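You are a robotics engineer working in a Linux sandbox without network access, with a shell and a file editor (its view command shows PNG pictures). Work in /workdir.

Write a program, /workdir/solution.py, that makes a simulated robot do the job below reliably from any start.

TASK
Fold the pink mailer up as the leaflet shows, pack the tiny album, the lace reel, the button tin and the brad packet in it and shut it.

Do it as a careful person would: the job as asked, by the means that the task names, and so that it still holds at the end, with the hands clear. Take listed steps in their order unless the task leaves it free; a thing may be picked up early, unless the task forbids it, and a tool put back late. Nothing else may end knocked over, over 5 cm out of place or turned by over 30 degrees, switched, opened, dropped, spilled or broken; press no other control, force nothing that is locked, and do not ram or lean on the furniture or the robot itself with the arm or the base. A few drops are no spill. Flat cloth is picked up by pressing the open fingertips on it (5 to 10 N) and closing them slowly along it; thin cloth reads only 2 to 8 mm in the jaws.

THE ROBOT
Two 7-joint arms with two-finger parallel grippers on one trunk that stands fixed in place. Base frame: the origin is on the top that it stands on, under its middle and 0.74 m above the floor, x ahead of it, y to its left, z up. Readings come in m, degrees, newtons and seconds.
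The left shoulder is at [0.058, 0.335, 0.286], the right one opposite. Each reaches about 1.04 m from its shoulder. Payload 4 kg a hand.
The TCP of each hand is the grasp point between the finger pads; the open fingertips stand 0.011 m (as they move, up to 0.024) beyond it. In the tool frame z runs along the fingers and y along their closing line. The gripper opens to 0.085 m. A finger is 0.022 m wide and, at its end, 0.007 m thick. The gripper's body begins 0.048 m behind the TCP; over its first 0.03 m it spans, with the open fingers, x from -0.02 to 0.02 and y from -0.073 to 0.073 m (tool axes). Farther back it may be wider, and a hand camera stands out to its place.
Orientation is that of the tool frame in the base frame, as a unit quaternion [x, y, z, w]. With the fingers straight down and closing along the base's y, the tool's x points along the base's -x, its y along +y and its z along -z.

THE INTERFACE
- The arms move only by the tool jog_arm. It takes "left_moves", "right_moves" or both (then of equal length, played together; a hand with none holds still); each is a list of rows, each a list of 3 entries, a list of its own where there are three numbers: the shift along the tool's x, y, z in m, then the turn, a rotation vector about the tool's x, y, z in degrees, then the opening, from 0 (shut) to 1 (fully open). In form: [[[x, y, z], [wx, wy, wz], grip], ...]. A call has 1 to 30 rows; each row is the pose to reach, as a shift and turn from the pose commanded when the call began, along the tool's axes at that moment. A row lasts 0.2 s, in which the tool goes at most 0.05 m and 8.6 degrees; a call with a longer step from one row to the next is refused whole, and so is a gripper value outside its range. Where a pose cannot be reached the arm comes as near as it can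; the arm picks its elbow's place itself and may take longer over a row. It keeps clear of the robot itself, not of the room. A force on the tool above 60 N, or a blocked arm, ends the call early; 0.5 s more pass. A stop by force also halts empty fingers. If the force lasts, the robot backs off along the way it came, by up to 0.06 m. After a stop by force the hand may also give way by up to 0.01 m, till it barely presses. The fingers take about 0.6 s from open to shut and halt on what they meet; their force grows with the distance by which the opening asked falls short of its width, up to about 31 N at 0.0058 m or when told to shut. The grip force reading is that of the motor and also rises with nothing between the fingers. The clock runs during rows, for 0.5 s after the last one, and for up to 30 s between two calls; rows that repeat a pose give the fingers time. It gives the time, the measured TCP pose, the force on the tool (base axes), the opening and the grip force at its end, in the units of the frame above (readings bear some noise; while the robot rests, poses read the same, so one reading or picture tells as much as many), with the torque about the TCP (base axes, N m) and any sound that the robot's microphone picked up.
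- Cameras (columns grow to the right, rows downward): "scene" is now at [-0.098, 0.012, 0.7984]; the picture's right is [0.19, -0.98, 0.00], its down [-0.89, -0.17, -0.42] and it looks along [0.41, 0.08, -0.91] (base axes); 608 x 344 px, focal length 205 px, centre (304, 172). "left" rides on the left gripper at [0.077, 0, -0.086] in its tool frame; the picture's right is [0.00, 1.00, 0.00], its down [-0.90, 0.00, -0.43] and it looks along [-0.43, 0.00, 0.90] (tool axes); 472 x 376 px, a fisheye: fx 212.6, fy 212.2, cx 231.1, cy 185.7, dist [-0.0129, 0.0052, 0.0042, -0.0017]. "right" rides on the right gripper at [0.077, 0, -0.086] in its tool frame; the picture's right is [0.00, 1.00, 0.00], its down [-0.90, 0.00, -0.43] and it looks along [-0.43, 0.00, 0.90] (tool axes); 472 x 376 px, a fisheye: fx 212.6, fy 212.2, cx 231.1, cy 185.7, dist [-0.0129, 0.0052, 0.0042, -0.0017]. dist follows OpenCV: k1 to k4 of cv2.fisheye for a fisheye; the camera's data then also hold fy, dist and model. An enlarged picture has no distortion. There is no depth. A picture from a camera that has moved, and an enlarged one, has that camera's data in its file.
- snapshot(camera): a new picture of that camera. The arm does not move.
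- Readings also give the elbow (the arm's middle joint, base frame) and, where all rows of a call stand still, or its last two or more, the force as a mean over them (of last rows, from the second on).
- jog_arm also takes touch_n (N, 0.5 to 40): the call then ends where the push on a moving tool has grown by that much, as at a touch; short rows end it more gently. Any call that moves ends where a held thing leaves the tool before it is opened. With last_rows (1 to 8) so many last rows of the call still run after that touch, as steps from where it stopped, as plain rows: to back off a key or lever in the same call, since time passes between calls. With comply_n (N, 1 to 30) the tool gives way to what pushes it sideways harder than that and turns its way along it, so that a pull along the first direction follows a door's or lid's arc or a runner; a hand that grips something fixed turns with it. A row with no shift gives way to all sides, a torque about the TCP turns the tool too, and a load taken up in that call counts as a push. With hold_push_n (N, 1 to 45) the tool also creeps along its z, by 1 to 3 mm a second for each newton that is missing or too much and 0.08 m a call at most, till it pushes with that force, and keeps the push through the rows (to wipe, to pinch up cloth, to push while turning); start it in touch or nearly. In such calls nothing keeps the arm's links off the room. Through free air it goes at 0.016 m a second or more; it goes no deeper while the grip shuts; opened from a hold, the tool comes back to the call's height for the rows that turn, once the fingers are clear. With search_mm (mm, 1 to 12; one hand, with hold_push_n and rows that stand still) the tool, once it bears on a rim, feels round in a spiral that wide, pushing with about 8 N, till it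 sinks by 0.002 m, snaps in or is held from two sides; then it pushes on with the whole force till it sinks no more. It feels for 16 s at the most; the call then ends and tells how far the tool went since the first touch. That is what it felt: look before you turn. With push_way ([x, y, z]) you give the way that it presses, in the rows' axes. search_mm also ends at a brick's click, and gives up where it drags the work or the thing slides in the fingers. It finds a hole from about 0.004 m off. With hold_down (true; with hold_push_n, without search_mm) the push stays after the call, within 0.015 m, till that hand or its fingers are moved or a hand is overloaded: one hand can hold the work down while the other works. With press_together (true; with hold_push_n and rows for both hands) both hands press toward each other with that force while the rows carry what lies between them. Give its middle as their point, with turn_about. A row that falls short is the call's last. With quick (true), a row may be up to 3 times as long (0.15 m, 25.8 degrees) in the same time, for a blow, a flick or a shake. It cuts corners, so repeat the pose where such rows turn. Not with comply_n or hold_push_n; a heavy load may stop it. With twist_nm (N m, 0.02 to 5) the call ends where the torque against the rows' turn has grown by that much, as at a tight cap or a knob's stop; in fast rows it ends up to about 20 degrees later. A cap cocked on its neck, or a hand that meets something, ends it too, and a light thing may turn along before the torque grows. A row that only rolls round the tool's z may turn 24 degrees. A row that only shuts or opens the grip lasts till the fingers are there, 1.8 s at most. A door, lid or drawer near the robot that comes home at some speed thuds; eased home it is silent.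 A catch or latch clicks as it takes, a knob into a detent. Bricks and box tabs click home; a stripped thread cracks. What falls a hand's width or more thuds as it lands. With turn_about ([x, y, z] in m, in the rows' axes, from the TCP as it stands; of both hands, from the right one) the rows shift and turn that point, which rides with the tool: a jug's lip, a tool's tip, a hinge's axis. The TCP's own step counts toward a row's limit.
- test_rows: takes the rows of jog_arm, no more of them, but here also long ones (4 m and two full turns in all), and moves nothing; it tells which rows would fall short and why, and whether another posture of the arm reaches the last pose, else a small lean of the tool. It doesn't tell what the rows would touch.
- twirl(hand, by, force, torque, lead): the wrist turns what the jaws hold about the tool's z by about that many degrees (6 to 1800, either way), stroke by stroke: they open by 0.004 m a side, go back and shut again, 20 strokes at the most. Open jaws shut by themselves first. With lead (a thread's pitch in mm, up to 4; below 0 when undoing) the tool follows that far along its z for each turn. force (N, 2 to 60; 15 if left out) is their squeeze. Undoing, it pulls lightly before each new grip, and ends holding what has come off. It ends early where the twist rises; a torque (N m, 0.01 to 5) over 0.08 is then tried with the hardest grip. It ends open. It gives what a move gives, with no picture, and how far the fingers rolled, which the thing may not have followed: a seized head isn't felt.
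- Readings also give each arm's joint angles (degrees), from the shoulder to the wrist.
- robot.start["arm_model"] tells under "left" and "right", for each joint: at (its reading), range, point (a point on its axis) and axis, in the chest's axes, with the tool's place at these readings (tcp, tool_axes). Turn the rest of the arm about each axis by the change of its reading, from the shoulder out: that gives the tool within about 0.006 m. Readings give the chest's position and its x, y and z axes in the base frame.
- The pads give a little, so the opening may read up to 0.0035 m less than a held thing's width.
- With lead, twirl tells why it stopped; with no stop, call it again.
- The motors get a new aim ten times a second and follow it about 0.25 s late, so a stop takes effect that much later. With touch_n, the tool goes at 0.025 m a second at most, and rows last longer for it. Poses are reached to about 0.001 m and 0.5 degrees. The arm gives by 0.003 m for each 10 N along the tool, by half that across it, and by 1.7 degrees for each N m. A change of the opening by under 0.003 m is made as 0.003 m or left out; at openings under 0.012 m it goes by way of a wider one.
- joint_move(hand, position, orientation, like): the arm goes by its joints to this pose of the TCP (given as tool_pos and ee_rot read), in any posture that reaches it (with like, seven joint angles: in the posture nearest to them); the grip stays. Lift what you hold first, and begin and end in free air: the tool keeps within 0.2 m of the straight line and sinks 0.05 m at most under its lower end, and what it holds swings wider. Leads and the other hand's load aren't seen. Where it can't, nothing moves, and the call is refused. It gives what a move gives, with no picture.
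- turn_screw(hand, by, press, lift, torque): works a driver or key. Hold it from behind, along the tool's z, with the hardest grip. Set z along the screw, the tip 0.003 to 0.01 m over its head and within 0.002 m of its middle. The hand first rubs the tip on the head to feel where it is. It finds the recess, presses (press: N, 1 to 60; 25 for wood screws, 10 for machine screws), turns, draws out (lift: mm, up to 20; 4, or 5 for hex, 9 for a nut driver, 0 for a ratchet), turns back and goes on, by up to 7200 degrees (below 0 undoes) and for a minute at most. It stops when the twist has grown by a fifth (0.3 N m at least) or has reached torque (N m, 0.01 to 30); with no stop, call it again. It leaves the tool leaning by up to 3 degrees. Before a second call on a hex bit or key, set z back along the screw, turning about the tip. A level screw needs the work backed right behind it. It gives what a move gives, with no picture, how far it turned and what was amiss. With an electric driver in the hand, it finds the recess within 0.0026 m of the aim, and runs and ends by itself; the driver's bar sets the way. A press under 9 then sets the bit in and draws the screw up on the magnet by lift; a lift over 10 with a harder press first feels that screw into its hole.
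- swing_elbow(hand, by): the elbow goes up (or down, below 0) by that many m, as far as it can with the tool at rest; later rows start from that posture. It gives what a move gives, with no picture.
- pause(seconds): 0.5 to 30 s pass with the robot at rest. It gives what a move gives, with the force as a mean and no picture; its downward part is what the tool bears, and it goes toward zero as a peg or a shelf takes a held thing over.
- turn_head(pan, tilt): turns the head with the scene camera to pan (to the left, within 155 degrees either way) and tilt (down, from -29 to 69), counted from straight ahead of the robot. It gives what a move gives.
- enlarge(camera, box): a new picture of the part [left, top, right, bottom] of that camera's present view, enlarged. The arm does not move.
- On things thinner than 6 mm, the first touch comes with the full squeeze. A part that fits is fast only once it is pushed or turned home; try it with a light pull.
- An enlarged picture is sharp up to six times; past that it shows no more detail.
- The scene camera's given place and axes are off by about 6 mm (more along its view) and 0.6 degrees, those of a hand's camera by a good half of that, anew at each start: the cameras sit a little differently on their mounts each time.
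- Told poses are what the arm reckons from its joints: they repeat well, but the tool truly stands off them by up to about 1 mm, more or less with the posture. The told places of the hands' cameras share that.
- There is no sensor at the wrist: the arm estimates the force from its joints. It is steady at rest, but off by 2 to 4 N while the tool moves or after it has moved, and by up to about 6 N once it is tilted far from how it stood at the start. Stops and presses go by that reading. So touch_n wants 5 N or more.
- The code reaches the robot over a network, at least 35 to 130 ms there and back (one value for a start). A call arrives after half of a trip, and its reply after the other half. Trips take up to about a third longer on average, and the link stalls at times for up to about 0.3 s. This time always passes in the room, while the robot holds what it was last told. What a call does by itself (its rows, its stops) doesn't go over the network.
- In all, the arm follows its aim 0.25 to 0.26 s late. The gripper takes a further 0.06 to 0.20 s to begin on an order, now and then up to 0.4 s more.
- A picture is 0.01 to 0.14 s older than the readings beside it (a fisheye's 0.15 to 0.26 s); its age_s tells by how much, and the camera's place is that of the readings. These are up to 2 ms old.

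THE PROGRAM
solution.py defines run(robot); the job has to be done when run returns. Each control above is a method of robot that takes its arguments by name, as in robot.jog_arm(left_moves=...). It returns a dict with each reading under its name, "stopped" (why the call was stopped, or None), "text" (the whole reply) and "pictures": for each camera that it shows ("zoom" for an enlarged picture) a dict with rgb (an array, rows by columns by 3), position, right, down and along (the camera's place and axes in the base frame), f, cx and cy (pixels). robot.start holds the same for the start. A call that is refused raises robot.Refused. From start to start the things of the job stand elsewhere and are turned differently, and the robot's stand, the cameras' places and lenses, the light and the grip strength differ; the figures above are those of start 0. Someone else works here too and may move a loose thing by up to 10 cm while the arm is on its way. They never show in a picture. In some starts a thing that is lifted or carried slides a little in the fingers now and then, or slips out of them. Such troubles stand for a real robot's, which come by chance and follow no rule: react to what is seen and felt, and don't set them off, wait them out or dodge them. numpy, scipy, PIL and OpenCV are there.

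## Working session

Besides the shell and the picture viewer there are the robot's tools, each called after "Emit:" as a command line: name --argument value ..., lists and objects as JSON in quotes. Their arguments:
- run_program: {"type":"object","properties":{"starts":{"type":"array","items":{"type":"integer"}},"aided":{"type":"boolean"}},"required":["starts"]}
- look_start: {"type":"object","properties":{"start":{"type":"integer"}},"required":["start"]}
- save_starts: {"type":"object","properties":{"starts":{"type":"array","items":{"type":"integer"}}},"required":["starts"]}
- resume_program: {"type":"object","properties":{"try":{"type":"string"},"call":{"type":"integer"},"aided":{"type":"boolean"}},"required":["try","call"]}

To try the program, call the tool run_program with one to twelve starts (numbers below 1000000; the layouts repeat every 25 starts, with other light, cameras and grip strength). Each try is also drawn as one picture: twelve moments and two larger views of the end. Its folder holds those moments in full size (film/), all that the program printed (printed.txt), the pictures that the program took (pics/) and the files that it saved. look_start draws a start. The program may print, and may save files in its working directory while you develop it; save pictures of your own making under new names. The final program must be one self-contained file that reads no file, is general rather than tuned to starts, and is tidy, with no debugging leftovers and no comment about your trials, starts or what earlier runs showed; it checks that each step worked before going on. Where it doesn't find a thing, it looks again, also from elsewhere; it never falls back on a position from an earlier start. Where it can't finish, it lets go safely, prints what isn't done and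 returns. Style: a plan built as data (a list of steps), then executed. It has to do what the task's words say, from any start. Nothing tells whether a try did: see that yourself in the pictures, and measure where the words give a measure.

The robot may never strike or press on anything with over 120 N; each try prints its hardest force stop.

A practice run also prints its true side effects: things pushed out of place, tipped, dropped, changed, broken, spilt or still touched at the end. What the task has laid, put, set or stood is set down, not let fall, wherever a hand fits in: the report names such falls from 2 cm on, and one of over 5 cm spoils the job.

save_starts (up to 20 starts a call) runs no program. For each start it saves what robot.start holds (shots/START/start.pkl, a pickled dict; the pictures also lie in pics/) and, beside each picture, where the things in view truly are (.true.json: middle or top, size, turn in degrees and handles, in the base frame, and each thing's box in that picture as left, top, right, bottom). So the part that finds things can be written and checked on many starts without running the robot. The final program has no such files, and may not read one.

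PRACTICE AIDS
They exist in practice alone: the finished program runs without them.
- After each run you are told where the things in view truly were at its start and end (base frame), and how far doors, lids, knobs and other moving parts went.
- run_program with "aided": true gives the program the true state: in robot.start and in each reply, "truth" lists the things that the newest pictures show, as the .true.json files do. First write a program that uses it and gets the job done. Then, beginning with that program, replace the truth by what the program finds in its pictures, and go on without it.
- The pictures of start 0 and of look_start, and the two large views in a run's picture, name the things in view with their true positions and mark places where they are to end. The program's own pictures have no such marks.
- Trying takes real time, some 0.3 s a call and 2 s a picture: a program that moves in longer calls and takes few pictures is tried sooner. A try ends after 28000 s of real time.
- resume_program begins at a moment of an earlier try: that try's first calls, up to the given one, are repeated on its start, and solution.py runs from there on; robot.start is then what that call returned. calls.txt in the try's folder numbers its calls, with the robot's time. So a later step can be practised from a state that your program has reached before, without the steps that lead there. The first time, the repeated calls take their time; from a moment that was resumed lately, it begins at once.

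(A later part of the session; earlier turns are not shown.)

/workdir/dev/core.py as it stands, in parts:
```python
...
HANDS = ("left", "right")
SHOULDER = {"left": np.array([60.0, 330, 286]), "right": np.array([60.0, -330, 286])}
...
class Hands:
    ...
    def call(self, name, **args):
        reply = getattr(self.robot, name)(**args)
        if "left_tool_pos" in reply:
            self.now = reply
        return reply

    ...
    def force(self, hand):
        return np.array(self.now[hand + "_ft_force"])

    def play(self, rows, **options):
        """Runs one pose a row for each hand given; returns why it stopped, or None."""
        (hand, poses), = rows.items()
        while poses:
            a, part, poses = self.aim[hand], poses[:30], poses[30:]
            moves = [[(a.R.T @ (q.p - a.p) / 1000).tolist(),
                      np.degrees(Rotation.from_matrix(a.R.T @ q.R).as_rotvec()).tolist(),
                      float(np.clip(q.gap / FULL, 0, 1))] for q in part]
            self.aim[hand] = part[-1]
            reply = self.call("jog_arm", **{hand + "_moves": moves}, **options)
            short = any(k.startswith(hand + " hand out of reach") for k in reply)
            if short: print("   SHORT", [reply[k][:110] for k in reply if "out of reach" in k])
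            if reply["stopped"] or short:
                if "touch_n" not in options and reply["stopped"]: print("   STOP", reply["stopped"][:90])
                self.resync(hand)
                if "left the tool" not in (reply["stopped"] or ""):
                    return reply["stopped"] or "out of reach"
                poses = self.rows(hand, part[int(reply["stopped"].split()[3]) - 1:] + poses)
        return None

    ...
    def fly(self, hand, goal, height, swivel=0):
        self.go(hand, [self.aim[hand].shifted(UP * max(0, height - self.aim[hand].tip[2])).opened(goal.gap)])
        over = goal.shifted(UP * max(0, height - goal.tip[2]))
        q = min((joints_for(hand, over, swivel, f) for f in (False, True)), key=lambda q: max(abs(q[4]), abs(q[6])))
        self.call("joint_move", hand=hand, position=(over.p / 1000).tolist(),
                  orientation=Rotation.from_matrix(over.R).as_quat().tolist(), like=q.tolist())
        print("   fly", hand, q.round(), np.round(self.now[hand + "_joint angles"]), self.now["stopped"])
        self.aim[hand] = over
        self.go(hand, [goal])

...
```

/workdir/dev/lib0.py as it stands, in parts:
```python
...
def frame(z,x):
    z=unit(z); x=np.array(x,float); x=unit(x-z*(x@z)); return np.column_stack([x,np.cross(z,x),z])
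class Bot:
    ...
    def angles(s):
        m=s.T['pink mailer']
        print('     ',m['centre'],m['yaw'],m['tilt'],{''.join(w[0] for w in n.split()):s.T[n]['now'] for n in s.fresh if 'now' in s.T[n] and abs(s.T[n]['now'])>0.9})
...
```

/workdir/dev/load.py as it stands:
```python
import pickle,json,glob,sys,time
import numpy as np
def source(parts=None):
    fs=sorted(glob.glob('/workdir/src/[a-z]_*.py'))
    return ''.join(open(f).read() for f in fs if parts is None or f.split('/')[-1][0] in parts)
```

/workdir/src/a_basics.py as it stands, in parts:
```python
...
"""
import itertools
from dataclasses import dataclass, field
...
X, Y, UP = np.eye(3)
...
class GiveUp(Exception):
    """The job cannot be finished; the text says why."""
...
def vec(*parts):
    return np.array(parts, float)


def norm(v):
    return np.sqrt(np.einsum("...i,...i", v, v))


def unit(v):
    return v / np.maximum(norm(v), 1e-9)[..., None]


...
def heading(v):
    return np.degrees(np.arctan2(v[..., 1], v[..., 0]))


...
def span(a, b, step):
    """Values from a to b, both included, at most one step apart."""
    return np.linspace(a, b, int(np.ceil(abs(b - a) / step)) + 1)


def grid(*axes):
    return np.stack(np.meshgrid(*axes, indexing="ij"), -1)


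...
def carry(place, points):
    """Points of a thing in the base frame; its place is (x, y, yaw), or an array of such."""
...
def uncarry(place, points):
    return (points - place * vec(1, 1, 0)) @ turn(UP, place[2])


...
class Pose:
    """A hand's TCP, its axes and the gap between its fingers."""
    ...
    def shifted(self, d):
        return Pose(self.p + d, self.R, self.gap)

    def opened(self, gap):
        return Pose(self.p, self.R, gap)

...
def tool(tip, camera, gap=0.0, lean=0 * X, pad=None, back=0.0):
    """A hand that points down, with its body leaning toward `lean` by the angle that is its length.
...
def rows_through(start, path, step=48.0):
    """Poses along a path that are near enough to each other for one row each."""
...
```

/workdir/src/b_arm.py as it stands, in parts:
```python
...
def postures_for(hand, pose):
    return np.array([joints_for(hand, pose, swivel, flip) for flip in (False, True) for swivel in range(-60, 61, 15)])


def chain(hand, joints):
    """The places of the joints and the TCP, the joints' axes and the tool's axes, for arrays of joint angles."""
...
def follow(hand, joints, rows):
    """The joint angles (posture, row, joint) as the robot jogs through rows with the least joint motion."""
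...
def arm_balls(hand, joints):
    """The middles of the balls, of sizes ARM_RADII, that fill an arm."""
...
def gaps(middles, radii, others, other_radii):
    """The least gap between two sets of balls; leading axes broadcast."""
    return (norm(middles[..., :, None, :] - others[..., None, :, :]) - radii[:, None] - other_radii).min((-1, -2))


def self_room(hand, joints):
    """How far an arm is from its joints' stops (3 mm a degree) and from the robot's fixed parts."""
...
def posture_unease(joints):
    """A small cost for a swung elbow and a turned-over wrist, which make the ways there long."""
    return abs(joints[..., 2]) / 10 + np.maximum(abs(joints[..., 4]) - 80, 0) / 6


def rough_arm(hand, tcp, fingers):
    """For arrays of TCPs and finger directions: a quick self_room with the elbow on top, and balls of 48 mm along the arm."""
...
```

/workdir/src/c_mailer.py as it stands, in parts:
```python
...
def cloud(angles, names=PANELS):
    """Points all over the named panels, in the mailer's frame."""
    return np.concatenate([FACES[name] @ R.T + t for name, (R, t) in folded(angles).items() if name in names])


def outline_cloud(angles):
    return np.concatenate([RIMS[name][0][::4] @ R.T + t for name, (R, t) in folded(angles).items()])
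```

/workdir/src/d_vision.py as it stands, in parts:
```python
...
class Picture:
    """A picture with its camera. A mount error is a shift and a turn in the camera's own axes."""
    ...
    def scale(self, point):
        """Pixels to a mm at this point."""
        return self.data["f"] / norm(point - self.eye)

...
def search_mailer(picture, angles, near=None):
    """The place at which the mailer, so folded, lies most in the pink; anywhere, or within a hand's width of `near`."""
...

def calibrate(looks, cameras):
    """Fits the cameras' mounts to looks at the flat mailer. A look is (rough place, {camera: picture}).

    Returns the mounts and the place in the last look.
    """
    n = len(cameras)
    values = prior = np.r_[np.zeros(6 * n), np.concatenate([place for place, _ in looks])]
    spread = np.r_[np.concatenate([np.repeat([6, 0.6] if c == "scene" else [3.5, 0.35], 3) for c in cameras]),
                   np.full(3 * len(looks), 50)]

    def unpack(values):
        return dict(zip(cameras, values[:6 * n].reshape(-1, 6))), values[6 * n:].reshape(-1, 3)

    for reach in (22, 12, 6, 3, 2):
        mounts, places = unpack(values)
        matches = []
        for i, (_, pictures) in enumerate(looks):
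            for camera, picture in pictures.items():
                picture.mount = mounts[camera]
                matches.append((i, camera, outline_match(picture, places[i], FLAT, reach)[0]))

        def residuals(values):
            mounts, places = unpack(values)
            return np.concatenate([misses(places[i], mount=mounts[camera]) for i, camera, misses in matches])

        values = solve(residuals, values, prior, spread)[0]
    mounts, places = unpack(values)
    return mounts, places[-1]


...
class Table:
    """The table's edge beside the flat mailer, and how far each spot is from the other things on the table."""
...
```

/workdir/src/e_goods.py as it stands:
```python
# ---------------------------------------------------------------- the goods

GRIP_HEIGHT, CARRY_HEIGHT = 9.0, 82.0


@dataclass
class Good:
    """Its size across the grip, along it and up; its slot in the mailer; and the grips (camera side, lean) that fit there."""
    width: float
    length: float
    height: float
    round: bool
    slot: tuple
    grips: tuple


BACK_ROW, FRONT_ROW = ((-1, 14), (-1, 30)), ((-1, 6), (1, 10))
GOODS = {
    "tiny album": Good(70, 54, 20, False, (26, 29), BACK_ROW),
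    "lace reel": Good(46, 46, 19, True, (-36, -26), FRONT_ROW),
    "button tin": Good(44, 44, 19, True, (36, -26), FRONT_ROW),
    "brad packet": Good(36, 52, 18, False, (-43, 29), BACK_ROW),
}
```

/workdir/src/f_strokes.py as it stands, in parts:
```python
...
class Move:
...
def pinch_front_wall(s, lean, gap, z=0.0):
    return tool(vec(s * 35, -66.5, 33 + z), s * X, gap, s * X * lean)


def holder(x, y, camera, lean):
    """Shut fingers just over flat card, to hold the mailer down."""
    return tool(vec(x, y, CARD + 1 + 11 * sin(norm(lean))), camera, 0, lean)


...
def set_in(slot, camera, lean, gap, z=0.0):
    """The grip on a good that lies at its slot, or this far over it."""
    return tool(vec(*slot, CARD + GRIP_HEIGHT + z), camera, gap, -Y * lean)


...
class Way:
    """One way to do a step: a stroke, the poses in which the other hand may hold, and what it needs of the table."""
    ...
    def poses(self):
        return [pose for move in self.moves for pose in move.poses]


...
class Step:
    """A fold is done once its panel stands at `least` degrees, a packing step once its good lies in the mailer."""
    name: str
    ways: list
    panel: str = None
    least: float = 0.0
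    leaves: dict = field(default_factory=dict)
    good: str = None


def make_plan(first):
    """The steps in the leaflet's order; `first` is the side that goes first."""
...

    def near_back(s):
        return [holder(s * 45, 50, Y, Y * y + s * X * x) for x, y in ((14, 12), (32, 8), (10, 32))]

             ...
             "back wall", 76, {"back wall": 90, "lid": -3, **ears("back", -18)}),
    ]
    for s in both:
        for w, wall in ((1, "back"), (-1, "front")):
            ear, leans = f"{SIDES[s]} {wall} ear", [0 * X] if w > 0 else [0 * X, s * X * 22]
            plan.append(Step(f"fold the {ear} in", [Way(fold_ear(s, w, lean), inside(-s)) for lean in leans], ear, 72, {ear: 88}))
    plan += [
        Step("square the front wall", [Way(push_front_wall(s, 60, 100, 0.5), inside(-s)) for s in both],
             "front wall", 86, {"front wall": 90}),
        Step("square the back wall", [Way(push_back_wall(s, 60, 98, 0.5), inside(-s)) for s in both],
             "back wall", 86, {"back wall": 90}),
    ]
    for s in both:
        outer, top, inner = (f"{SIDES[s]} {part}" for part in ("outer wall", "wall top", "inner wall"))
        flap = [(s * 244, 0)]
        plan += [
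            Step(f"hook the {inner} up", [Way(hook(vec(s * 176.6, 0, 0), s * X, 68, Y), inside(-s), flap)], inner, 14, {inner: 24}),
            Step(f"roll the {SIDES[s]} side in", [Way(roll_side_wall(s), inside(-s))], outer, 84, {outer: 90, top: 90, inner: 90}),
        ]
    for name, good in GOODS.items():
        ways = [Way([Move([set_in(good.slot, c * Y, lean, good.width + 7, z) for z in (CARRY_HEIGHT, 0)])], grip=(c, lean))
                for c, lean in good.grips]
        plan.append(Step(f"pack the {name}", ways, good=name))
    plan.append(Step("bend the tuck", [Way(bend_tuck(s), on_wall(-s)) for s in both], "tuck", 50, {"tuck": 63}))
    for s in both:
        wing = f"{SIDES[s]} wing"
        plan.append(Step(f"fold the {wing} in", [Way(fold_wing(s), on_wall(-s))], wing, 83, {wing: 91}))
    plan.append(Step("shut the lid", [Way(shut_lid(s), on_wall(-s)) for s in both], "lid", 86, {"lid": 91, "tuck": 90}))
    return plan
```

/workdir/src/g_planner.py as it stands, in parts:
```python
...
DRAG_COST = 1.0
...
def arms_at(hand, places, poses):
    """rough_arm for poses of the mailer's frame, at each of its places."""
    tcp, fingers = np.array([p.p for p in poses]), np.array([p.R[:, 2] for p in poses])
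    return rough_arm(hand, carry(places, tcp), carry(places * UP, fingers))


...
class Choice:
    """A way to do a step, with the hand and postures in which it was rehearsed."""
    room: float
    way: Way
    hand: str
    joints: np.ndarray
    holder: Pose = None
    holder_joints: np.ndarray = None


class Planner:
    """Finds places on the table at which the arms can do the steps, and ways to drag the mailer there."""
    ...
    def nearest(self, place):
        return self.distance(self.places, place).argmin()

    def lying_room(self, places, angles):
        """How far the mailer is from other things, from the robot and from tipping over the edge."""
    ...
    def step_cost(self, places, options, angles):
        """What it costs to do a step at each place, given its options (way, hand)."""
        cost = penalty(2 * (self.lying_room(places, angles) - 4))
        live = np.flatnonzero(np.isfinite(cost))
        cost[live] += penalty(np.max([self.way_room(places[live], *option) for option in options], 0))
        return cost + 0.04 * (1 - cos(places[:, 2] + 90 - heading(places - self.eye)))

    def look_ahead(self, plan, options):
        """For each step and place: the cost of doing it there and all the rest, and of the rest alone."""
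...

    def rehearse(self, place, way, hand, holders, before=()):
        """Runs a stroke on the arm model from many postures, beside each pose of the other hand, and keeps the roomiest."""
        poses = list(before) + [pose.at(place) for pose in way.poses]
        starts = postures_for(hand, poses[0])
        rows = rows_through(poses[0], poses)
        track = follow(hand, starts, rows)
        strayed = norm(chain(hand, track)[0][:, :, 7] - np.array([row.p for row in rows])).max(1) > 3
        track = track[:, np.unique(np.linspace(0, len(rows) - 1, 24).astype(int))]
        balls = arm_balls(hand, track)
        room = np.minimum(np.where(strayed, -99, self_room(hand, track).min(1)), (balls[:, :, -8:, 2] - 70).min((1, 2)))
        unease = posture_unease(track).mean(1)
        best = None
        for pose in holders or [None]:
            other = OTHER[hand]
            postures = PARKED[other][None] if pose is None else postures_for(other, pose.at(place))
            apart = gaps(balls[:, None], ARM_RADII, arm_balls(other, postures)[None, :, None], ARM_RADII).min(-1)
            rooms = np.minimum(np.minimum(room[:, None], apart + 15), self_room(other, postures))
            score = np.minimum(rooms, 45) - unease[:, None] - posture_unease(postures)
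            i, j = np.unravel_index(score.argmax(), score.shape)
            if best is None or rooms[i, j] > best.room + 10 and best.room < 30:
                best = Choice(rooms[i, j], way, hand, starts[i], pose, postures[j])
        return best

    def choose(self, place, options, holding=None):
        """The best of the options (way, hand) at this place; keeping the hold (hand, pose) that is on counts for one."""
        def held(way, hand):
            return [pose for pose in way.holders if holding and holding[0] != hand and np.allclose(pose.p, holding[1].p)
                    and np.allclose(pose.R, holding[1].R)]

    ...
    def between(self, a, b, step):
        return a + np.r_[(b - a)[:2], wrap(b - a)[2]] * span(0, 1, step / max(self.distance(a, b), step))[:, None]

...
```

```bash
cd /workdir/src && cat > h_hands.py <<'E'
# ---------------------------------------------------------------- moving

class Hands:
    """Moves the hands through poses of the base frame."""

    def __init__(self, robot):
        self.robot, self.now, self.heard = robot, robot.start, ""
        self.aim = {hand: self.measured(hand) for hand in HANDS}

    def call(self, name, **args):
        reply = getattr(self.robot, name)(**args)
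        if "left_tool_pos" in reply:
            self.now = reply
        self.heard += str(reply.get("heard", ""))
        return reply

    def measured(self, hand):
        return Pose(1000 * np.array(self.now[hand + "_tool_pos"]), Rotation.from_quat(self.now[hand + "_ee_rot"]).as_matrix(),
                    min(FULL_GAP, self.width(hand)))

    def width(self, hand):
        return 1000 * self.now[hand + "_width"]

    def load(self, hand):
        """How hard the hand bears down."""
        return self.now[hand + "_ft_force"][2]

    def joints(self, hand):
        return np.array(self.now[hand + "_joint angles"])

    def balls(self, hands=HANDS):
        return np.concatenate([np.c_[arm_balls(hand, self.joints(hand)), ARM_RADII] for hand in hands])

    def resync(self, hand):
        self.aim[hand] = self.measured(hand).opened(self.aim[hand].gap)

    def go(self, hand, path, step=48.0, **options):
        """Jogs along a path; returns why it stopped short, or None."""
        rows = rows_through(self.aim[hand], path, step)
        while rows:
            start, part, rows = self.aim[hand], rows[:30], rows[30:]
            moves = [[(start.R.T @ (pose.p - start.p) / 1000).tolist(),
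                      np.degrees(Rotation.from_matrix(start.R.T @ pose.R).as_rotvec()).tolist(),
                      float(np.clip(pose.gap / FULL_GAP, 0, 1))] for pose in part]
            reply = self.call("jog_arm", **{hand + "_moves": moves}, **options)
            self.aim[hand] = part[-1]
            why = reply["stopped"] or next((key for key in reply if key.startswith(hand + " hand out of reach")), None)
            if why:
                self.resync(hand)
                if "left the tool" not in why:
                    return why
                # Card that springs off the fingers reads as a lost grip; the stroke goes on from that row.
                row = int(why.split()[3])
                rows = rows_through(self.aim[hand], part[row - 1:] + rows, step)
        return None

    def grip(self, hand, gap):
        self.go(hand, [self.aim[hand].opened(gap)])

    def bear_down(self, hand, force):
        """Presses down with a hand that is nearly in touch, and keeps doing so."""
        pose = self.aim[hand]
        self.go(hand, [pose] * 4, hold_push_n=force, hold_down=True, push_way=(pose.R.T @ -UP).tolist())

    def stops_near(self, hand, joints):
        """Postures higher up, farther out and parked, by way of which an arm can get to or from this one."""
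        places, _, R = chain(hand, joints)
        here, stops = Pose(places[7], R, 0), [np.r_[PARKED[hand][:6], joints[6]]]
        for way in (UP, unit(vec(0.2, SHOULDER[hand][1] / 330, 0.7))):
            stops += list(follow(hand, joints[None], [here.shifted(way * d) for d in (50, 100, 160, 220)])[0, 1::2])
        return [q for q in stops if self_room(hand, q) > 0]

    def fly(self, hand, goal, joints, scenery, bulk=0.0):
        """Goes by the joints to a pose in this posture, round the scenery's points and the other arm.

        bulk is how much a held thing stands out from the fingertips.
        """
        start, tree = self.joints(hand), cKDTree(scenery)
        other = arm_balls(OTHER[hand], self.joints(OTHER[hand]))
        radii = ARM_RADII + bulk * (np.arange(len(ARM_RADII)) == 0)

        def cost(a, b):
            track = a + (b - a) * span(0, 1, 4 / max(abs(b - a).max(), 8))[:, None]
            balls, tcp = arm_balls(hand, track), chain(hand, track)[0][:, 7]
            line = tcp[0] + (tcp[-1] - tcp[0]) * np.linspace(0, 1, 20)[:, None]
            if norm(tcp[:, None] - line).min(1).max() > 175 or tcp[:, 2].min() < min(tcp[0, 2], tcp[-1, 2]) - 35:
                return 0
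            room = np.min([self_room(hand, track) + 12, gaps(balls, radii, other, ARM_RADII),
                           (np.minimum(tree.query(balls)[0], balls[..., 2]) - radii).min(-1)], 0)
            travel = norm(np.diff(balls, axis=0)).max(-1)
            return 150 + travel @ (1 + np.exp(np.minimum((16 - np.minimum(room[1:], room[:-1])) / 5, 9)))

        stops = [start, joints] + self.stops_near(hand, start) + self.stops_near(hand, joints)
        costs = np.array([[cost(a, b) if i < j else 0 for j, b in enumerate(stops)] for i, a in enumerate(stops)])
        for _ in range(4):
            came_from = dijkstra(costs, directed=False, indices=1, return_predecessors=True)[1]
            at = np.abs(np.array(stops) - self.joints(hand)).max(1).argmin()
            if at != 1 and came_from[at] < 0:
                break
            try:
                while True:
                    to = 1 if at == 1 else came_from[at]
                    places, _, R = chain(hand, stops[to])
                    pose = goal if to == 1 else Pose(places[7], R, 0)
                    reply = self.call("joint_move", hand=hand, position=(pose.p / 1000).tolist(), like=stops[to].tolist(),
                                      orientation=Rotation.from_matrix(pose.R).as_quat().tolist())
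                    self.aim[hand] = pose.opened(self.aim[hand].gap)
                    if reply["stopped"]:
                        self.resync(hand)
                        return False
                    if to == 1:
                        return True
                    at = to
            except self.robot.Refused:
                costs[at, to] = costs[to, at] = 0
        return False


E
cat > i_job.py <<'E'
# ---------------------------------------------------------------- the job

class Hitch(Exception):
    """A step was broken off and may be tried again."""


class Job:
    def __init__(self, robot):
        self.hands = Hands(robot)
        self.eyes = Eyes(self.hands)
        self.angles, self.goods = dict(FLAT), {}
        self.place = self.planner = self.costs = self.holding = None
        self.plan = make_plan(-1)

    # ---- the course of the job

    def survey(self):
        """Finds the mailer, sets the cameras right by it, maps the table and plans where to work."""
        for hand in HANDS:
            self.park(hand)
        self.hands.call("turn_head", pan=-8, tilt=62)
        self.place = self.eyes.find_blank()
        self.place = self.eyes.calibrate(self.place, self.view_from)
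        overview = self.eyes.snap("scene")
        table = Table(overview, self.place)
        self.goods = self.eyes.find_goods(table)
        middle = np.mean([spot.place for spot in self.goods.values()], 0) - self.place
        self.plan = make_plan(1 if np.cross(table.out, UP) @ middle > 0 else -1)
        self.planner = Planner(table, overview.eye)
        self.costs = self.planner.look_ahead(self.plan, self.options)

    def done(self, step):
        if step.good:
            return step.good in self.goods and self.goods[step.good].packed
        return self.angles[step.panel] >= step.least

    def work(self):
        """Does the first step that isn't done, until there is none."""
        tries = dict.fromkeys((step.name for step in self.plan), 0)
        while True:
            step = next((s for s in self.plan if not self.done(s) and (s.needed or tries[s.name] < 1)), None)
            if step is None:
                return
            tries[step.name] += 1
            if tries[step.name] > 4:
                raise GiveUp(f"could not {step.name}")
            try:
                choice = self.settle(step)
                if step.good:
                    self.pack(step)
                else:
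                    self.fold(step, choice, tries[step.name])
            except Hitch as hitch:
                print(f"{step.name}: {hitch}")

    def finish(self):
        self.let_go()
        for hand in HANDS:
            self.park(hand)

    # ---- getting about

    def scenery(self):
        points = [carry(self.place, cloud(self.angles))] if self.place is not None else [0 * X[None]]
        return np.concatenate(points + [spot.place[None] * vec(1, 1, 0) + 25 * UP for spot in self.goods.values()])

    def fly(self, hand, pose, joints, later=(), bulk=0.0):
        """Brings a hand to a pose in free air; first parks the other one if it is in the way, there or at the later postures."""
        other = OTHER[hand]
        if not (self.holding and self.holding[0] == other):
            apart = gaps(arm_balls(hand, np.array([joints, *later])), ARM_RADII, self.hands.balls([other])[:, :3], ARM_RADII)
            if apart.min() < 45:
                self.park(other)
        if not self.hands.fly(hand, pose, joints, self.scenery(), bulk):
            raise Hitch(f"the {hand} hand did not get there")
        if not bulk and abs(pose.gap - self.hands.aim[hand].gap) > 1:
            self.hands.grip(hand, pose.gap)

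    def park(self, hand):
        joints = np.r_[PARKED[hand][:6], np.clip(self.hands.joints(hand)[6], -150, 150)]
        if abs(self.hands.joints(hand) - joints).max() > 8:
            places, _, R = chain(hand, joints)
            self.hands.fly(hand, Pose(places[7], R, 0), joints, self.scenery())

    def view_from(self, hand, pose):
        """Brings a hand's camera to a pose, or parks it if there is none."""
        if pose is None:
            return self.park(hand)
        postures = postures_for(hand, pose)
        self.fly(hand, pose, postures[(np.minimum(self_room(hand, postures), 40) - posture_unease(postures)).argmax()])

    def play(self, hand, moves):
        """Plays a stroke at the mailer's place. If it is stopped, the hand goes back the way it came."""
        trail = []
        for move in moves:
            path = [pose.at(self.place) for pose in move.poses]
            for part in [[pose, pose] for pose in path] if move.until else [path]:
                trail += part
                why = self.hands.go(hand, part, move.step)
                if move.until and (why or self.hands.load(hand) > move.until):
                    break
                if why:
                    reached = min(range(len(trail) - len(part), len(trail)), key=lambda i: norm(trail[i].p - self.hands.aim[hand].p))
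                    self.hands.go(hand, trail[:max(reached, 1)][::-1], 25)
                    raise Hitch(why)
            if move.dwell:
                self.hands.call("pause", seconds=move.dwell)

    # ---- looking

    def look(self, step=None):
        """Finds the mailer anew and measures what a step has folded; returns how far it has moved."""
        before, watched = self.place, list(step.leaves) if step else []
        for hand in HANDS:
            if step and not (self.holding and self.holding[0] == hand) and self.eyes.hides(hand, self.place, self.angles, watched):
                self.park(hand)
        seen = self.eyes.track(self.place, self.angles, step)
        if seen is None:
            self.finish()
            seen = self.eyes.track(self.place, self.angles, step) or self.eyes.track(self.place, self.angles, step, anywhere=True)
        if seen is None:
            raise GiveUp("the mailer is not to be seen as it should be")
        self.place, self.angles = seen
        return Planner.distance(before, self.place)

    # ---- holding and dragging

    def let_go(self):
        if self.holding:
            hand, self.holding = self.holding[0], None
            self.hands.resync(hand)
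            self.hands.go(hand, [self.hands.aim[hand].shifted(UP * z) for z in (12, 50, 105)])

    def hold(self, choice):
        """Has the other hand hold the mailer down, unless it does so already."""
        hand = OTHER[choice.hand]
        if self.holding and self.holding[0] == hand and self.holding[1] is choice.holder:
            return
        self.let_go()
        low = choice.holder.at(self.place)
        high = follow(hand, choice.holder_joints[None], [low.shifted(UP * z) for z in (45, 90)])[0, -1]
        self.fly(hand, low.shifted(UP * 90), high, [choice.holder_joints])
        if self.look() > 25:
            raise Hitch("the mailer has been moved")
        low = choice.holder.at(self.place)
        self.holding = (hand, choice.holder)
        if self.hands.go(hand, [low.shifted(UP * z) for z in (90, 45, 12, 0)]) is None:
            self.hands.bear_down(hand, 25 if choice.holder.gap else 33)
        if self.hands.load(hand) < 15 or self.look() > 12 or not self.holding:
            self.let_go()
            raise Hitch("the hold on the mailer did not take")

    def options(self, step):
        return [(way, hand) for way in step.ways for hand in HANDS if not step.good or self.pickups(step.good, way, hand)]

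    def settle(self, step):
        """Drags the mailer until it lies where the step can be done; returns how to do it."""
        options, (total, rest) = self.options(step), self.costs[step.name]
        for attempt in range(4):
            here = self.planner.step_cost(self.place[None], options, self.angles)[0] + rest[self.planner.nearest(self.place)]
            movable = self.angles["front wall"] > 70
            if not movable or here < total.min() + DRAG_COST + 0.4 or attempt > 1:
                choice = self.planner.choose(self.place, options, self.holding)
                if choice:
                    return choice
            route = movable and self.planner.route(self.place, self.angles, total, lambda place: self.planner.choose(place, options))
            if not route:
                break
            self.drag(*route)
        choice = self.planner.choose(self.place, options, self.holding)
        if choice is None:
            raise GiveUp(f"no place was found from which to {step.name}")
        return choice

    def drag(self, pinch, path):
        """Pinches the front wall and slides the mailer through these places."""
        hand, s, lean = pinch
        self.let_go()
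        grip, wide, over = (pinch_front_wall(s, lean, gap).shifted(UP * z) for gap, z in ((0, 1), (42, 0), (42, 75)))
        places = np.concatenate([self.planner.between(a, b, 20)[1:] for a, b in zip(path, path[1:])])
        slide = [grip.at(place) for place in places]
        leave = [grip.opened(36).at(path[-1])] * 3 + [over.opened(36).at(path[-1])]
        choice = self.planner.rehearse(path[-1], Way([]), hand, [], [over.at(self.place), wide.at(self.place)] + slide + leave)
        self.park(OTHER[hand])
        self.fly(hand, over.at(self.place), choice.joints)
        if self.look() > 25:
            raise Hitch("the mailer has been moved")
        self.play(hand, [Move([over, wide] + [grip] * 5)])
        why = "the front wall is not in the fingers"
        if 1 < self.hands.width(hand) < 8:
            why = self.hands.go(hand, slide, 22)
        end = self.hands.aim[hand]
        self.hands.go(hand, [end.opened(36)] * 4 + [end.opened(36).shifted(UP * 75)])
        yaw = heading(end.R[:, 1]) - heading(grip.R[:, 1])
        self.place = (end.p - carry(UP * yaw, grip.p)) * vec(1, 1, 0) + UP * yaw
        self.look()
        if why:
            raise Hitch(why)

    # ---- the steps

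    def fold(self, step, choice, attempt):
        self.hold(choice)
        choice = self.planner.rehearse(self.place, choice.way, choice.hand, [], beside=self.hands.joints(OTHER[choice.hand]))
        self.fly(choice.hand, choice.way.poses[0].at(self.place), choice.joints)
        self.hands.heard = ""
        try:
            self.play(choice.hand, choice.way.moves)
        finally:
            self.look(step)

    def pickups(self, name, way, hand):
        """The grips on a good, where it lies, that suit this way of setting it in; the roomiest first."""
        good, spot = GOODS[name], self.goods[name]
        camera, lean = way.grip
        grip = set_in((0, 0), camera * Y, lean, min(good.width + 16, FULL_GAP)).shifted(UP * (spot.floor - CARD))
        places = spot.place + UP * np.arange(0, 360, 15 if good.round else 180)[:, None]
        room = arms_at(hand, places, [grip, grip.shifted(UP * CARRY_HEIGHT)])[0].min(-1)
        fingers = carry(places, grid([-grip.gap / 2 - 5, grip.gap / 2 + 5], [-9, 9], [0]).reshape(-1, 3))
        for other in (g for g in self.goods if g != name):
            room = np.minimum(room, 4 * GOODS[other].distance(uncarry(self.goods[other].place, fingers)).min(-1))
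        return [(room[i], places[i], grip) for i in np.argsort(-room) if room[i] > 0]

    def pack(self, step):
        name, good = step.good, GOODS[step.good]
        self.let_go()
        setting, picking = self.choose_grips(step)
        hand, (over, down) = setting.hand, picking.way.poses
        self.fly(hand, over.at(picking.place), picking.joints)
        before = self.goods[name]
        self.goods = self.eyes.find_goods(self.planner.table, self.goods, self.place)
        moved = (self.goods[name].place - before.place) * vec(1, 1, not good.round)
        if Planner.distance(moved, 0 * X) > 15:
            raise Hitch(f"the {name} has been moved")
        over, down = (pose.at(picking.place + moved) for pose in (over, down))
        self.hands.go(hand, [over, down.shifted(UP * 30)])
        self.hands.go(hand, [down], 12, touch_n=12)
        self.hands.grip(hand, 0)
        if abs(self.hands.width(hand) - good.width + 1.5) > 5:
            self.hands.grip(hand, down.gap)
            self.hands.go(hand, [over])
            raise Hitch(f"the {name} is not in the fingers")
        self.hands.go(hand, [over.opened(0)], 25)
        gate, above, slot = (pose.opened(0) for pose in setting.way.poses)
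        try:
            self.fly(hand, gate.at(self.place), setting.joints, bulk=20)
        except Hitch:
            pass
        self.look()
        if self.hands.width(hand) > good.width - 8:
            self.hands.go(hand, [pose.at(self.place) for pose in (gate, above, slot.shifted(UP * 28))], 25)
            self.hands.go(hand, [slot.shifted(-UP).at(self.place)], 8, touch_n=8)
            self.hands.grip(hand, good.width + 7)
            self.hands.go(hand, [pose.opened(good.width + 7).at(self.place) for pose in (above, gate)], 30)
        self.goods[name] = Spot(carry(self.place, vec(*good.slot, 0)) + UP * self.place[2], CARD)
        self.park(hand)
        self.look()
        self.goods = self.eyes.find_goods(self.planner.table, self.goods, self.place)

    def choose_grips(self, step):
        """How to set a good in and how to pick it up for that."""
        best = (-np.inf,)
        for way, hand in self.options(step):
            setting = self.planner.rehearse(self.place, way, hand, [])
            for room, place, grip in self.pickups(step.good, way, hand)[:24:3 if GOODS[step.good].round else 1]:
                picking = self.planner.rehearse(place, Way([Move([grip.shifted(UP * CARRY_HEIGHT), grip])]), hand, [])
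                score = min(setting.room, picking.room, room, 30) - abs(setting.joints - picking.joints).max() / 15
                best = max(best, (score, setting, picking), key=lambda found: found[0])
        if len(best) == 1:
            raise GiveUp(f"the {step.good} cannot be reached")
        return best[1:]


def run(robot):
    job = Job(robot)
    try:
        job.survey()
        job.work()
    except (GiveUp, Hitch) as trouble:
        print(f"Stopped: {trouble}.")
    job.finish()
    left = [step.name for step in job.plan if step.needed and not job.done(step)]
    print("Not done: " + "; ".join(left) if left else "The mailer is folded, packed and shut.")
E
python3 - <<'E'
p='g_planner.py'; s=open(p).read()
s=s.replace('''    room: float
    way: Way
''','''    room: float
    place: np.ndarray
    way: Way
''')
s=s.replace("def rehearse(self, place, way, hand, holders, before=()):","def rehearse(self, place, way, hand, holders, before=(), beside=None):")
s=s.replace("postures = PARKED[other][None] if pose is None else","postures = (PARKED[other] if beside is None else beside)[None] if pose is None else")
s=s.replace("Choice(rooms[i, j], way,","Choice(rooms[i, j], place, way,")
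s=s.replace('''            return [pose for pose in way.holders if holding and holding[0] != hand and np.allclose(pose.p, holding[1].p)
                    and np.allclose(pose.R, holding[1].R)]''','''            return [pose for pose in way.holders if holding and holding[0] != hand and pose is holding[1]]''')
open(p,'w').write(s)
p='f_strokes.py'; s=open(p).read()
s=s.replace("    good: str = None\n","    good: str = None\n    needed: bool = True\n")
s=s.replace('''86, {"front wall": 90}),''','''86, {"front wall": 90}, needed=False),''').replace('''86, {"back wall": 90}),''','''86, {"back wall": 90}, needed=False),''')
for f in ('near_back','inside','on_wall'): s=s.replace(f"    def {f}(s):",f"    @functools.cache\n    def {f}(s):")
s=s.replace('''        ways = [Way([Move([set_in(good.slot, c * Y, lean, good.width + 7, z) for z in (CARRY_HEIGHT, 0)])], grip=(c, lean))
                for c, lean in good.grips]''','''        stops = ((good.slot[0], -45), CARRY_HEIGHT + 10), (good.slot, CARRY_HEIGHT), (good.slot, 0)
        ways = [Way([Move([set_in(spot, c * Y, lean, good.width + 7, z) for spot, z in stops])], grip=(c, lean))
                for c, lean in good.grips]''')
open(p,'w').write(s)
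p='a_basics.py'; s=open(p).read()
s=s.replace("import itertools","import functools\nimport itertools")
open(p,'w').write(s)
p='e_goods.py'; s=open(p).read()
s=s.replace('''    grips: tuple

''','''    grips: tuple

    def distance(self, points):
        """How far points of its own frame lie outside it, seen from above."""
        if self.round:
            return norm(points[..., :2]) - self.width / 2
        beyond = abs(points[..., :2]) - vec(self.width, self.length) / 2
        return norm(np.maximum(beyond, 0)) + np.minimum(beyond.max(-1), 0)


@dataclass
class Spot:
    """Where a good lies: its place, the height of what it lies on, and whether that is the mailer's floor."""
    place: np.ndarray
    floor: float
    packed: bool = False

''',1)
open(p,'w').write(s)
E
cat > h_zeyes.py <<'E'
# ---------------------------------------------------------------- looking

class Eyes:
    """Takes the pictures and keeps the cameras' mount errors."""

    def __init__(self, hands):
        self.hands, self.overview = hands, None
        self.mounts = {camera: np.zeros(6) for camera in ("scene",) + HANDS}

    def picture(self, data, camera):
        fixed = [TRUNK_BALLS[:7], *BASE_BALLS.values()]
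        return Picture(data, self.mounts[camera], np.concatenate([self.hands.balls()] + fixed))

    def snap(self, camera):
        picture = self.picture(self.hands.call("snapshot", camera=camera)["pictures"][camera], camera)
        if camera == "scene":
            self.overview = picture
        return picture

    def zoom(self, points, margin):
        """An enlarged picture, from the head, of these points and so much round them."""
        view = self.overview
        size, pixels = vec(*view.pink.shape[::-1]), view.pixels(points, self.mounts["scene"])
        low, high = pixels.min(0), pixels.max(0)
        half = size * min(np.max(((high - low) / 2 + margin * view.scale(points.mean(0))) / size), 0.5)
        middle = np.clip((low + high) / 2, half, size - half)
        box = [int(v) for v in np.r_[middle - half, middle + half]]
        return self.picture(self.hands.call("enlarge", camera="scene", box=box)["pictures"]["zoom"], "scene")

    def find_blank(self):
        return search_mailer(self.snap("scene"), FLAT)

    def calibrate(self, place, view_from):
        """Looks at the flat mailer from the head and with one hand's camera, turned both ways; returns its place."""
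        def poses_for(hand):
            line = (carry(place, vec(0, 20, 0)) - SHOULDER[hand]) * vec(1, 1, 0)
            ahead, across = unit(line), np.cross(UP, unit(line))
            spot = SHOULDER[hand] * vec(1, 1, 0) + ahead * np.clip(norm(line), 380, 500) + UP * 270
            return [tool(spot + across * side, across * way, FULL_GAP, ahead * -8) for side, way in ((100, 1), (-100, 1), (0, -1))]

        def look(cameras):
            rough = looks[-1][0] if looks else place
            pictures = {c: self.zoom(carry(rough, outline_cloud(FLAT)), 40) if c == "scene" else self.snap(c) for c in cameras}
            looks.append((search_mailer(pictures["scene"], FLAT, rough), pictures))

        hand, looks = max(HANDS, key=lambda h: min(rough_arm(h, p.p, p.R[:, 2])[0] for p in poses_for(h))), []
        for pose in poses_for(hand):
            view_from(hand, pose)
            look(("scene", hand))
        view_from(hand, None)
        look(("scene",))
        mounts, place = fit_mounts(looks, ("scene", hand))
        self.mounts.update(mounts)
        return place

    def hides(self, hand, place, angles, panels):
        """Whether an arm hides much of these panels, or of the floor, from the head."""
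        balls, eye = self.hands.balls([hand]), self.overview.eye
        for name in panels + ["floor"]:
            rays = unit(carry(place, cloud(angles, [name])) - eye)
            if np.mean((norm(np.cross(rays[:, None], balls[:, :3] - eye)) < balls[:, 3] + 10).any(1)) > 0.15:
                return True
        return False

    def track(self, place, angles, step=None, anywhere=False):
        pass

    def find_goods(self, table, known=None, mailer=None):
        pass


E
sed -i 's/^def calibrate(/def fit_mounts(/' d_vision.py; cd ..
cat > dev/fake.py <<'E'
# dry run on the arm model: python3 dev/fake.py starts...
exec(open('/workdir/dev/load.py').read()); exec(source())
class Fake:
    class Refused(Exception): pass
    def __init__(s,st):
        s.q={h:np.array(st[h+'_joint angles']) for h in HANDS}; s.w={h:85. for h in HANDS}; s.t=0; s.f={h:0 for h in HANDS}; s.start=s.read(); s.want=3; s.n=0
    def read(s):
        r={'stopped':None,'time_s':s.t}
        for h in HANDS:
            p,_,R=chain(h,s.q[h]); r[h+'_tool_pos']=p[7]/1000; r[h+'_ee_rot']=Rotation.from_matrix(R).as_quat(); r[h+'_width']=s.w[h]/1000; r[h+'_joint angles']=s.q[h]; r[h+'_ft_force']=[0,0,s.f[h]]
        return r
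    def check(s,h,track,tag):
        o=OTHER[h]; a=self_room(h,track).min(); b=gaps(arm_balls(h,track),ARM_RADII,arm_balls(o,s.q[o]),ARM_RADII).min()
        c=99
        if tag=='fly' and JOB.place is not None: c=(cKDTree(JOB.scenery()).query(arm_balls(h,track))[0]-ARM_RADII).min()
        if min(a,b+15,c-3)<0: print('   !!',tag,h,'self %.0f other %.0f box %.0f'%(a,b,c),track[-1].round())
    def jog_arm(s,left_moves=None,right_moves=None,**k):
        h,m=('left',left_moves) if left_moves else ('right',right_moves)
        p,_,R=chain(h,s.q[h]); rows=[Pose(p[7]+R@np.array(a)*1000,R@Rotation.from_rotvec(np.radians(b)).as_matrix(),g) for a,b,g in m]
        tr=follow(h,s.q[h][None],rows+rows[-1:])[0]; s.check(h,tr,'jog'); s.q[h]=tr[-1]; s.w[h]=max(m[-1][2]*85,s.want); s.t+=.2*len(m)+.6; s.f[h]=k.get('hold_push_n',0)
        return s.read()
    def joint_move(s,hand,position,orientation,like):
        q=follow(hand,np.array([like]),[Pose(np.array(position)*1000,Rotation.from_quat(orientation).as_matrix(),0)]*2)[0,-1]
        s.check(hand,s.q[hand]+(q-s.q[hand])*np.linspace(0,1,30)[:,None],'fly'); s.t+=1+abs(q-s.q[hand]).max()/50; s.q[hand]=q; s.n+=1; return s.read()
    def pause(s,seconds): s.t+=seconds; return s.read()
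    def turn_head(s,**k): return s.read()
def dry(n):
    global JOB
    st=pickle.load(open(f'/workdir/shots/{n}/start.pkl','rb')); T={}
    for c in ('left','right','scene'): T.update({t['name']:t for t in json.load(open(f'/workdir/shots/{n}/pics/000_{c}.true.json'))['things']})
    pl=lambda t: vec(t['centre'][0]*1000,t['centre'][1]*1000,t['yaw'])
    rob=Fake(st); JOB=job=Job(rob); e=job.eyes; P0=pl(T['pink mailer'])
    pic=e.picture(st['pictures']['scene'],'scene'); g=search_mailer(pic,FLAT,P0)
    pic.mount=fit_mounts([(g,{'scene':pic})],['scene'])[0]['scene']
    from scipy.optimize import least_squares
    pts=outline_cloud(FLAT); g=fit_mounts([(g,{'scene':pic})],['scene'])[1]; want=pic.pixels(carry(g,pts))
    pic.mount=least_squares(lambda m:(pic.pixels(carry(P0,pts),m)-want).ravel(),pic.mount).x; e.overview=pic
    e.snap=lambda c:pic; e.find_blank=lambda:P0; e.zoom=lambda *a:pic
    globals()['search_mailer_']=search_mailer
    def cal(place,view_from):
        globals()['search_mailer']=lambda *a:P0; globals()['fit_mounts_']=fit_mounts; globals()['fit_mounts']=lambda *a:({},P0)
        r=Eyes.calibrate(e,place,view_from); globals()['search_mailer']=search_mailer_; globals()['fit_mounts']=fit_mounts_; return r
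    e.calibrate=cal
    e.track=lambda place,angles,step=None,anywhere=False:(place,{**angles,**(step.leaves if step else {})})
    def goods(table,known=None,mailer=None):
        if known is None: return {k:Spot(pl(T[k])+UP*(90 if k=='tiny album' else 0),4) for k in GOODS}
        return {k:Spot(v.place,v.floor,v.floor==CARD) for k,v in known.items()}
    e.find_goods=goods
    log=[]
    def wrapf(name,f):
        o=getattr(job,name)
        def g(*a,**k): f(*a); return o(*a,**k)
        setattr(job,name,g)
    def d(pinch,path): rob.want=3; log.append(f'\n  DRAG {pinch[0][0]}{pinch[1]}/{pinch[2]} n{len(path)} room {min(job.planner.lying_room(job.planner.between(a,b,8),job.angles).min() for a,b in zip(path,path[1:])):.0f} -> {path[-1].round().astype(int).tolist()}')
    wrapf('drag',d); wrapf('fold',lambda s,c,a: log.append(f"{''.join(w[0] for w in s.name.split() if w!='the')}:{c.hand[0].upper()}{c.room:.0f}"))
    def pk(s): rob.want=GOODS[s.good].width; a,b=job.choose_grips(s); log.append(f'{s.good.split()[1]}:{a.hand[0].upper()}{a.room:.0f}/{b.room:.0f}')
    wrapf('pack',pk)
    t0=time.time(); t1=t0
    try: job.survey(); t1=time.time(); job.work(); job.finish()
    except (GiveUp,Hitch) as x: log.append('FAIL '+str(x))
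    print(n,P0.round().astype(int).tolist(),'edge',round(job.planner.table.offset) if job.planner else None,f'cpu {t1-t0:.0f}+{time.time()-t1:.0f} sim {rob.t:.0f} flights {rob.n}',' '.join(log),flush=True)
for n in sys.argv[1:]: dry(int(n))
E
python3 dev/fake.py 13
```

```text
13 [298, -162, 100] edge 494 cpu 8+2 sim 48 flights 9 hfwu:R51 ffw:R28 FAIL no place was found from which to lift the back wall
```

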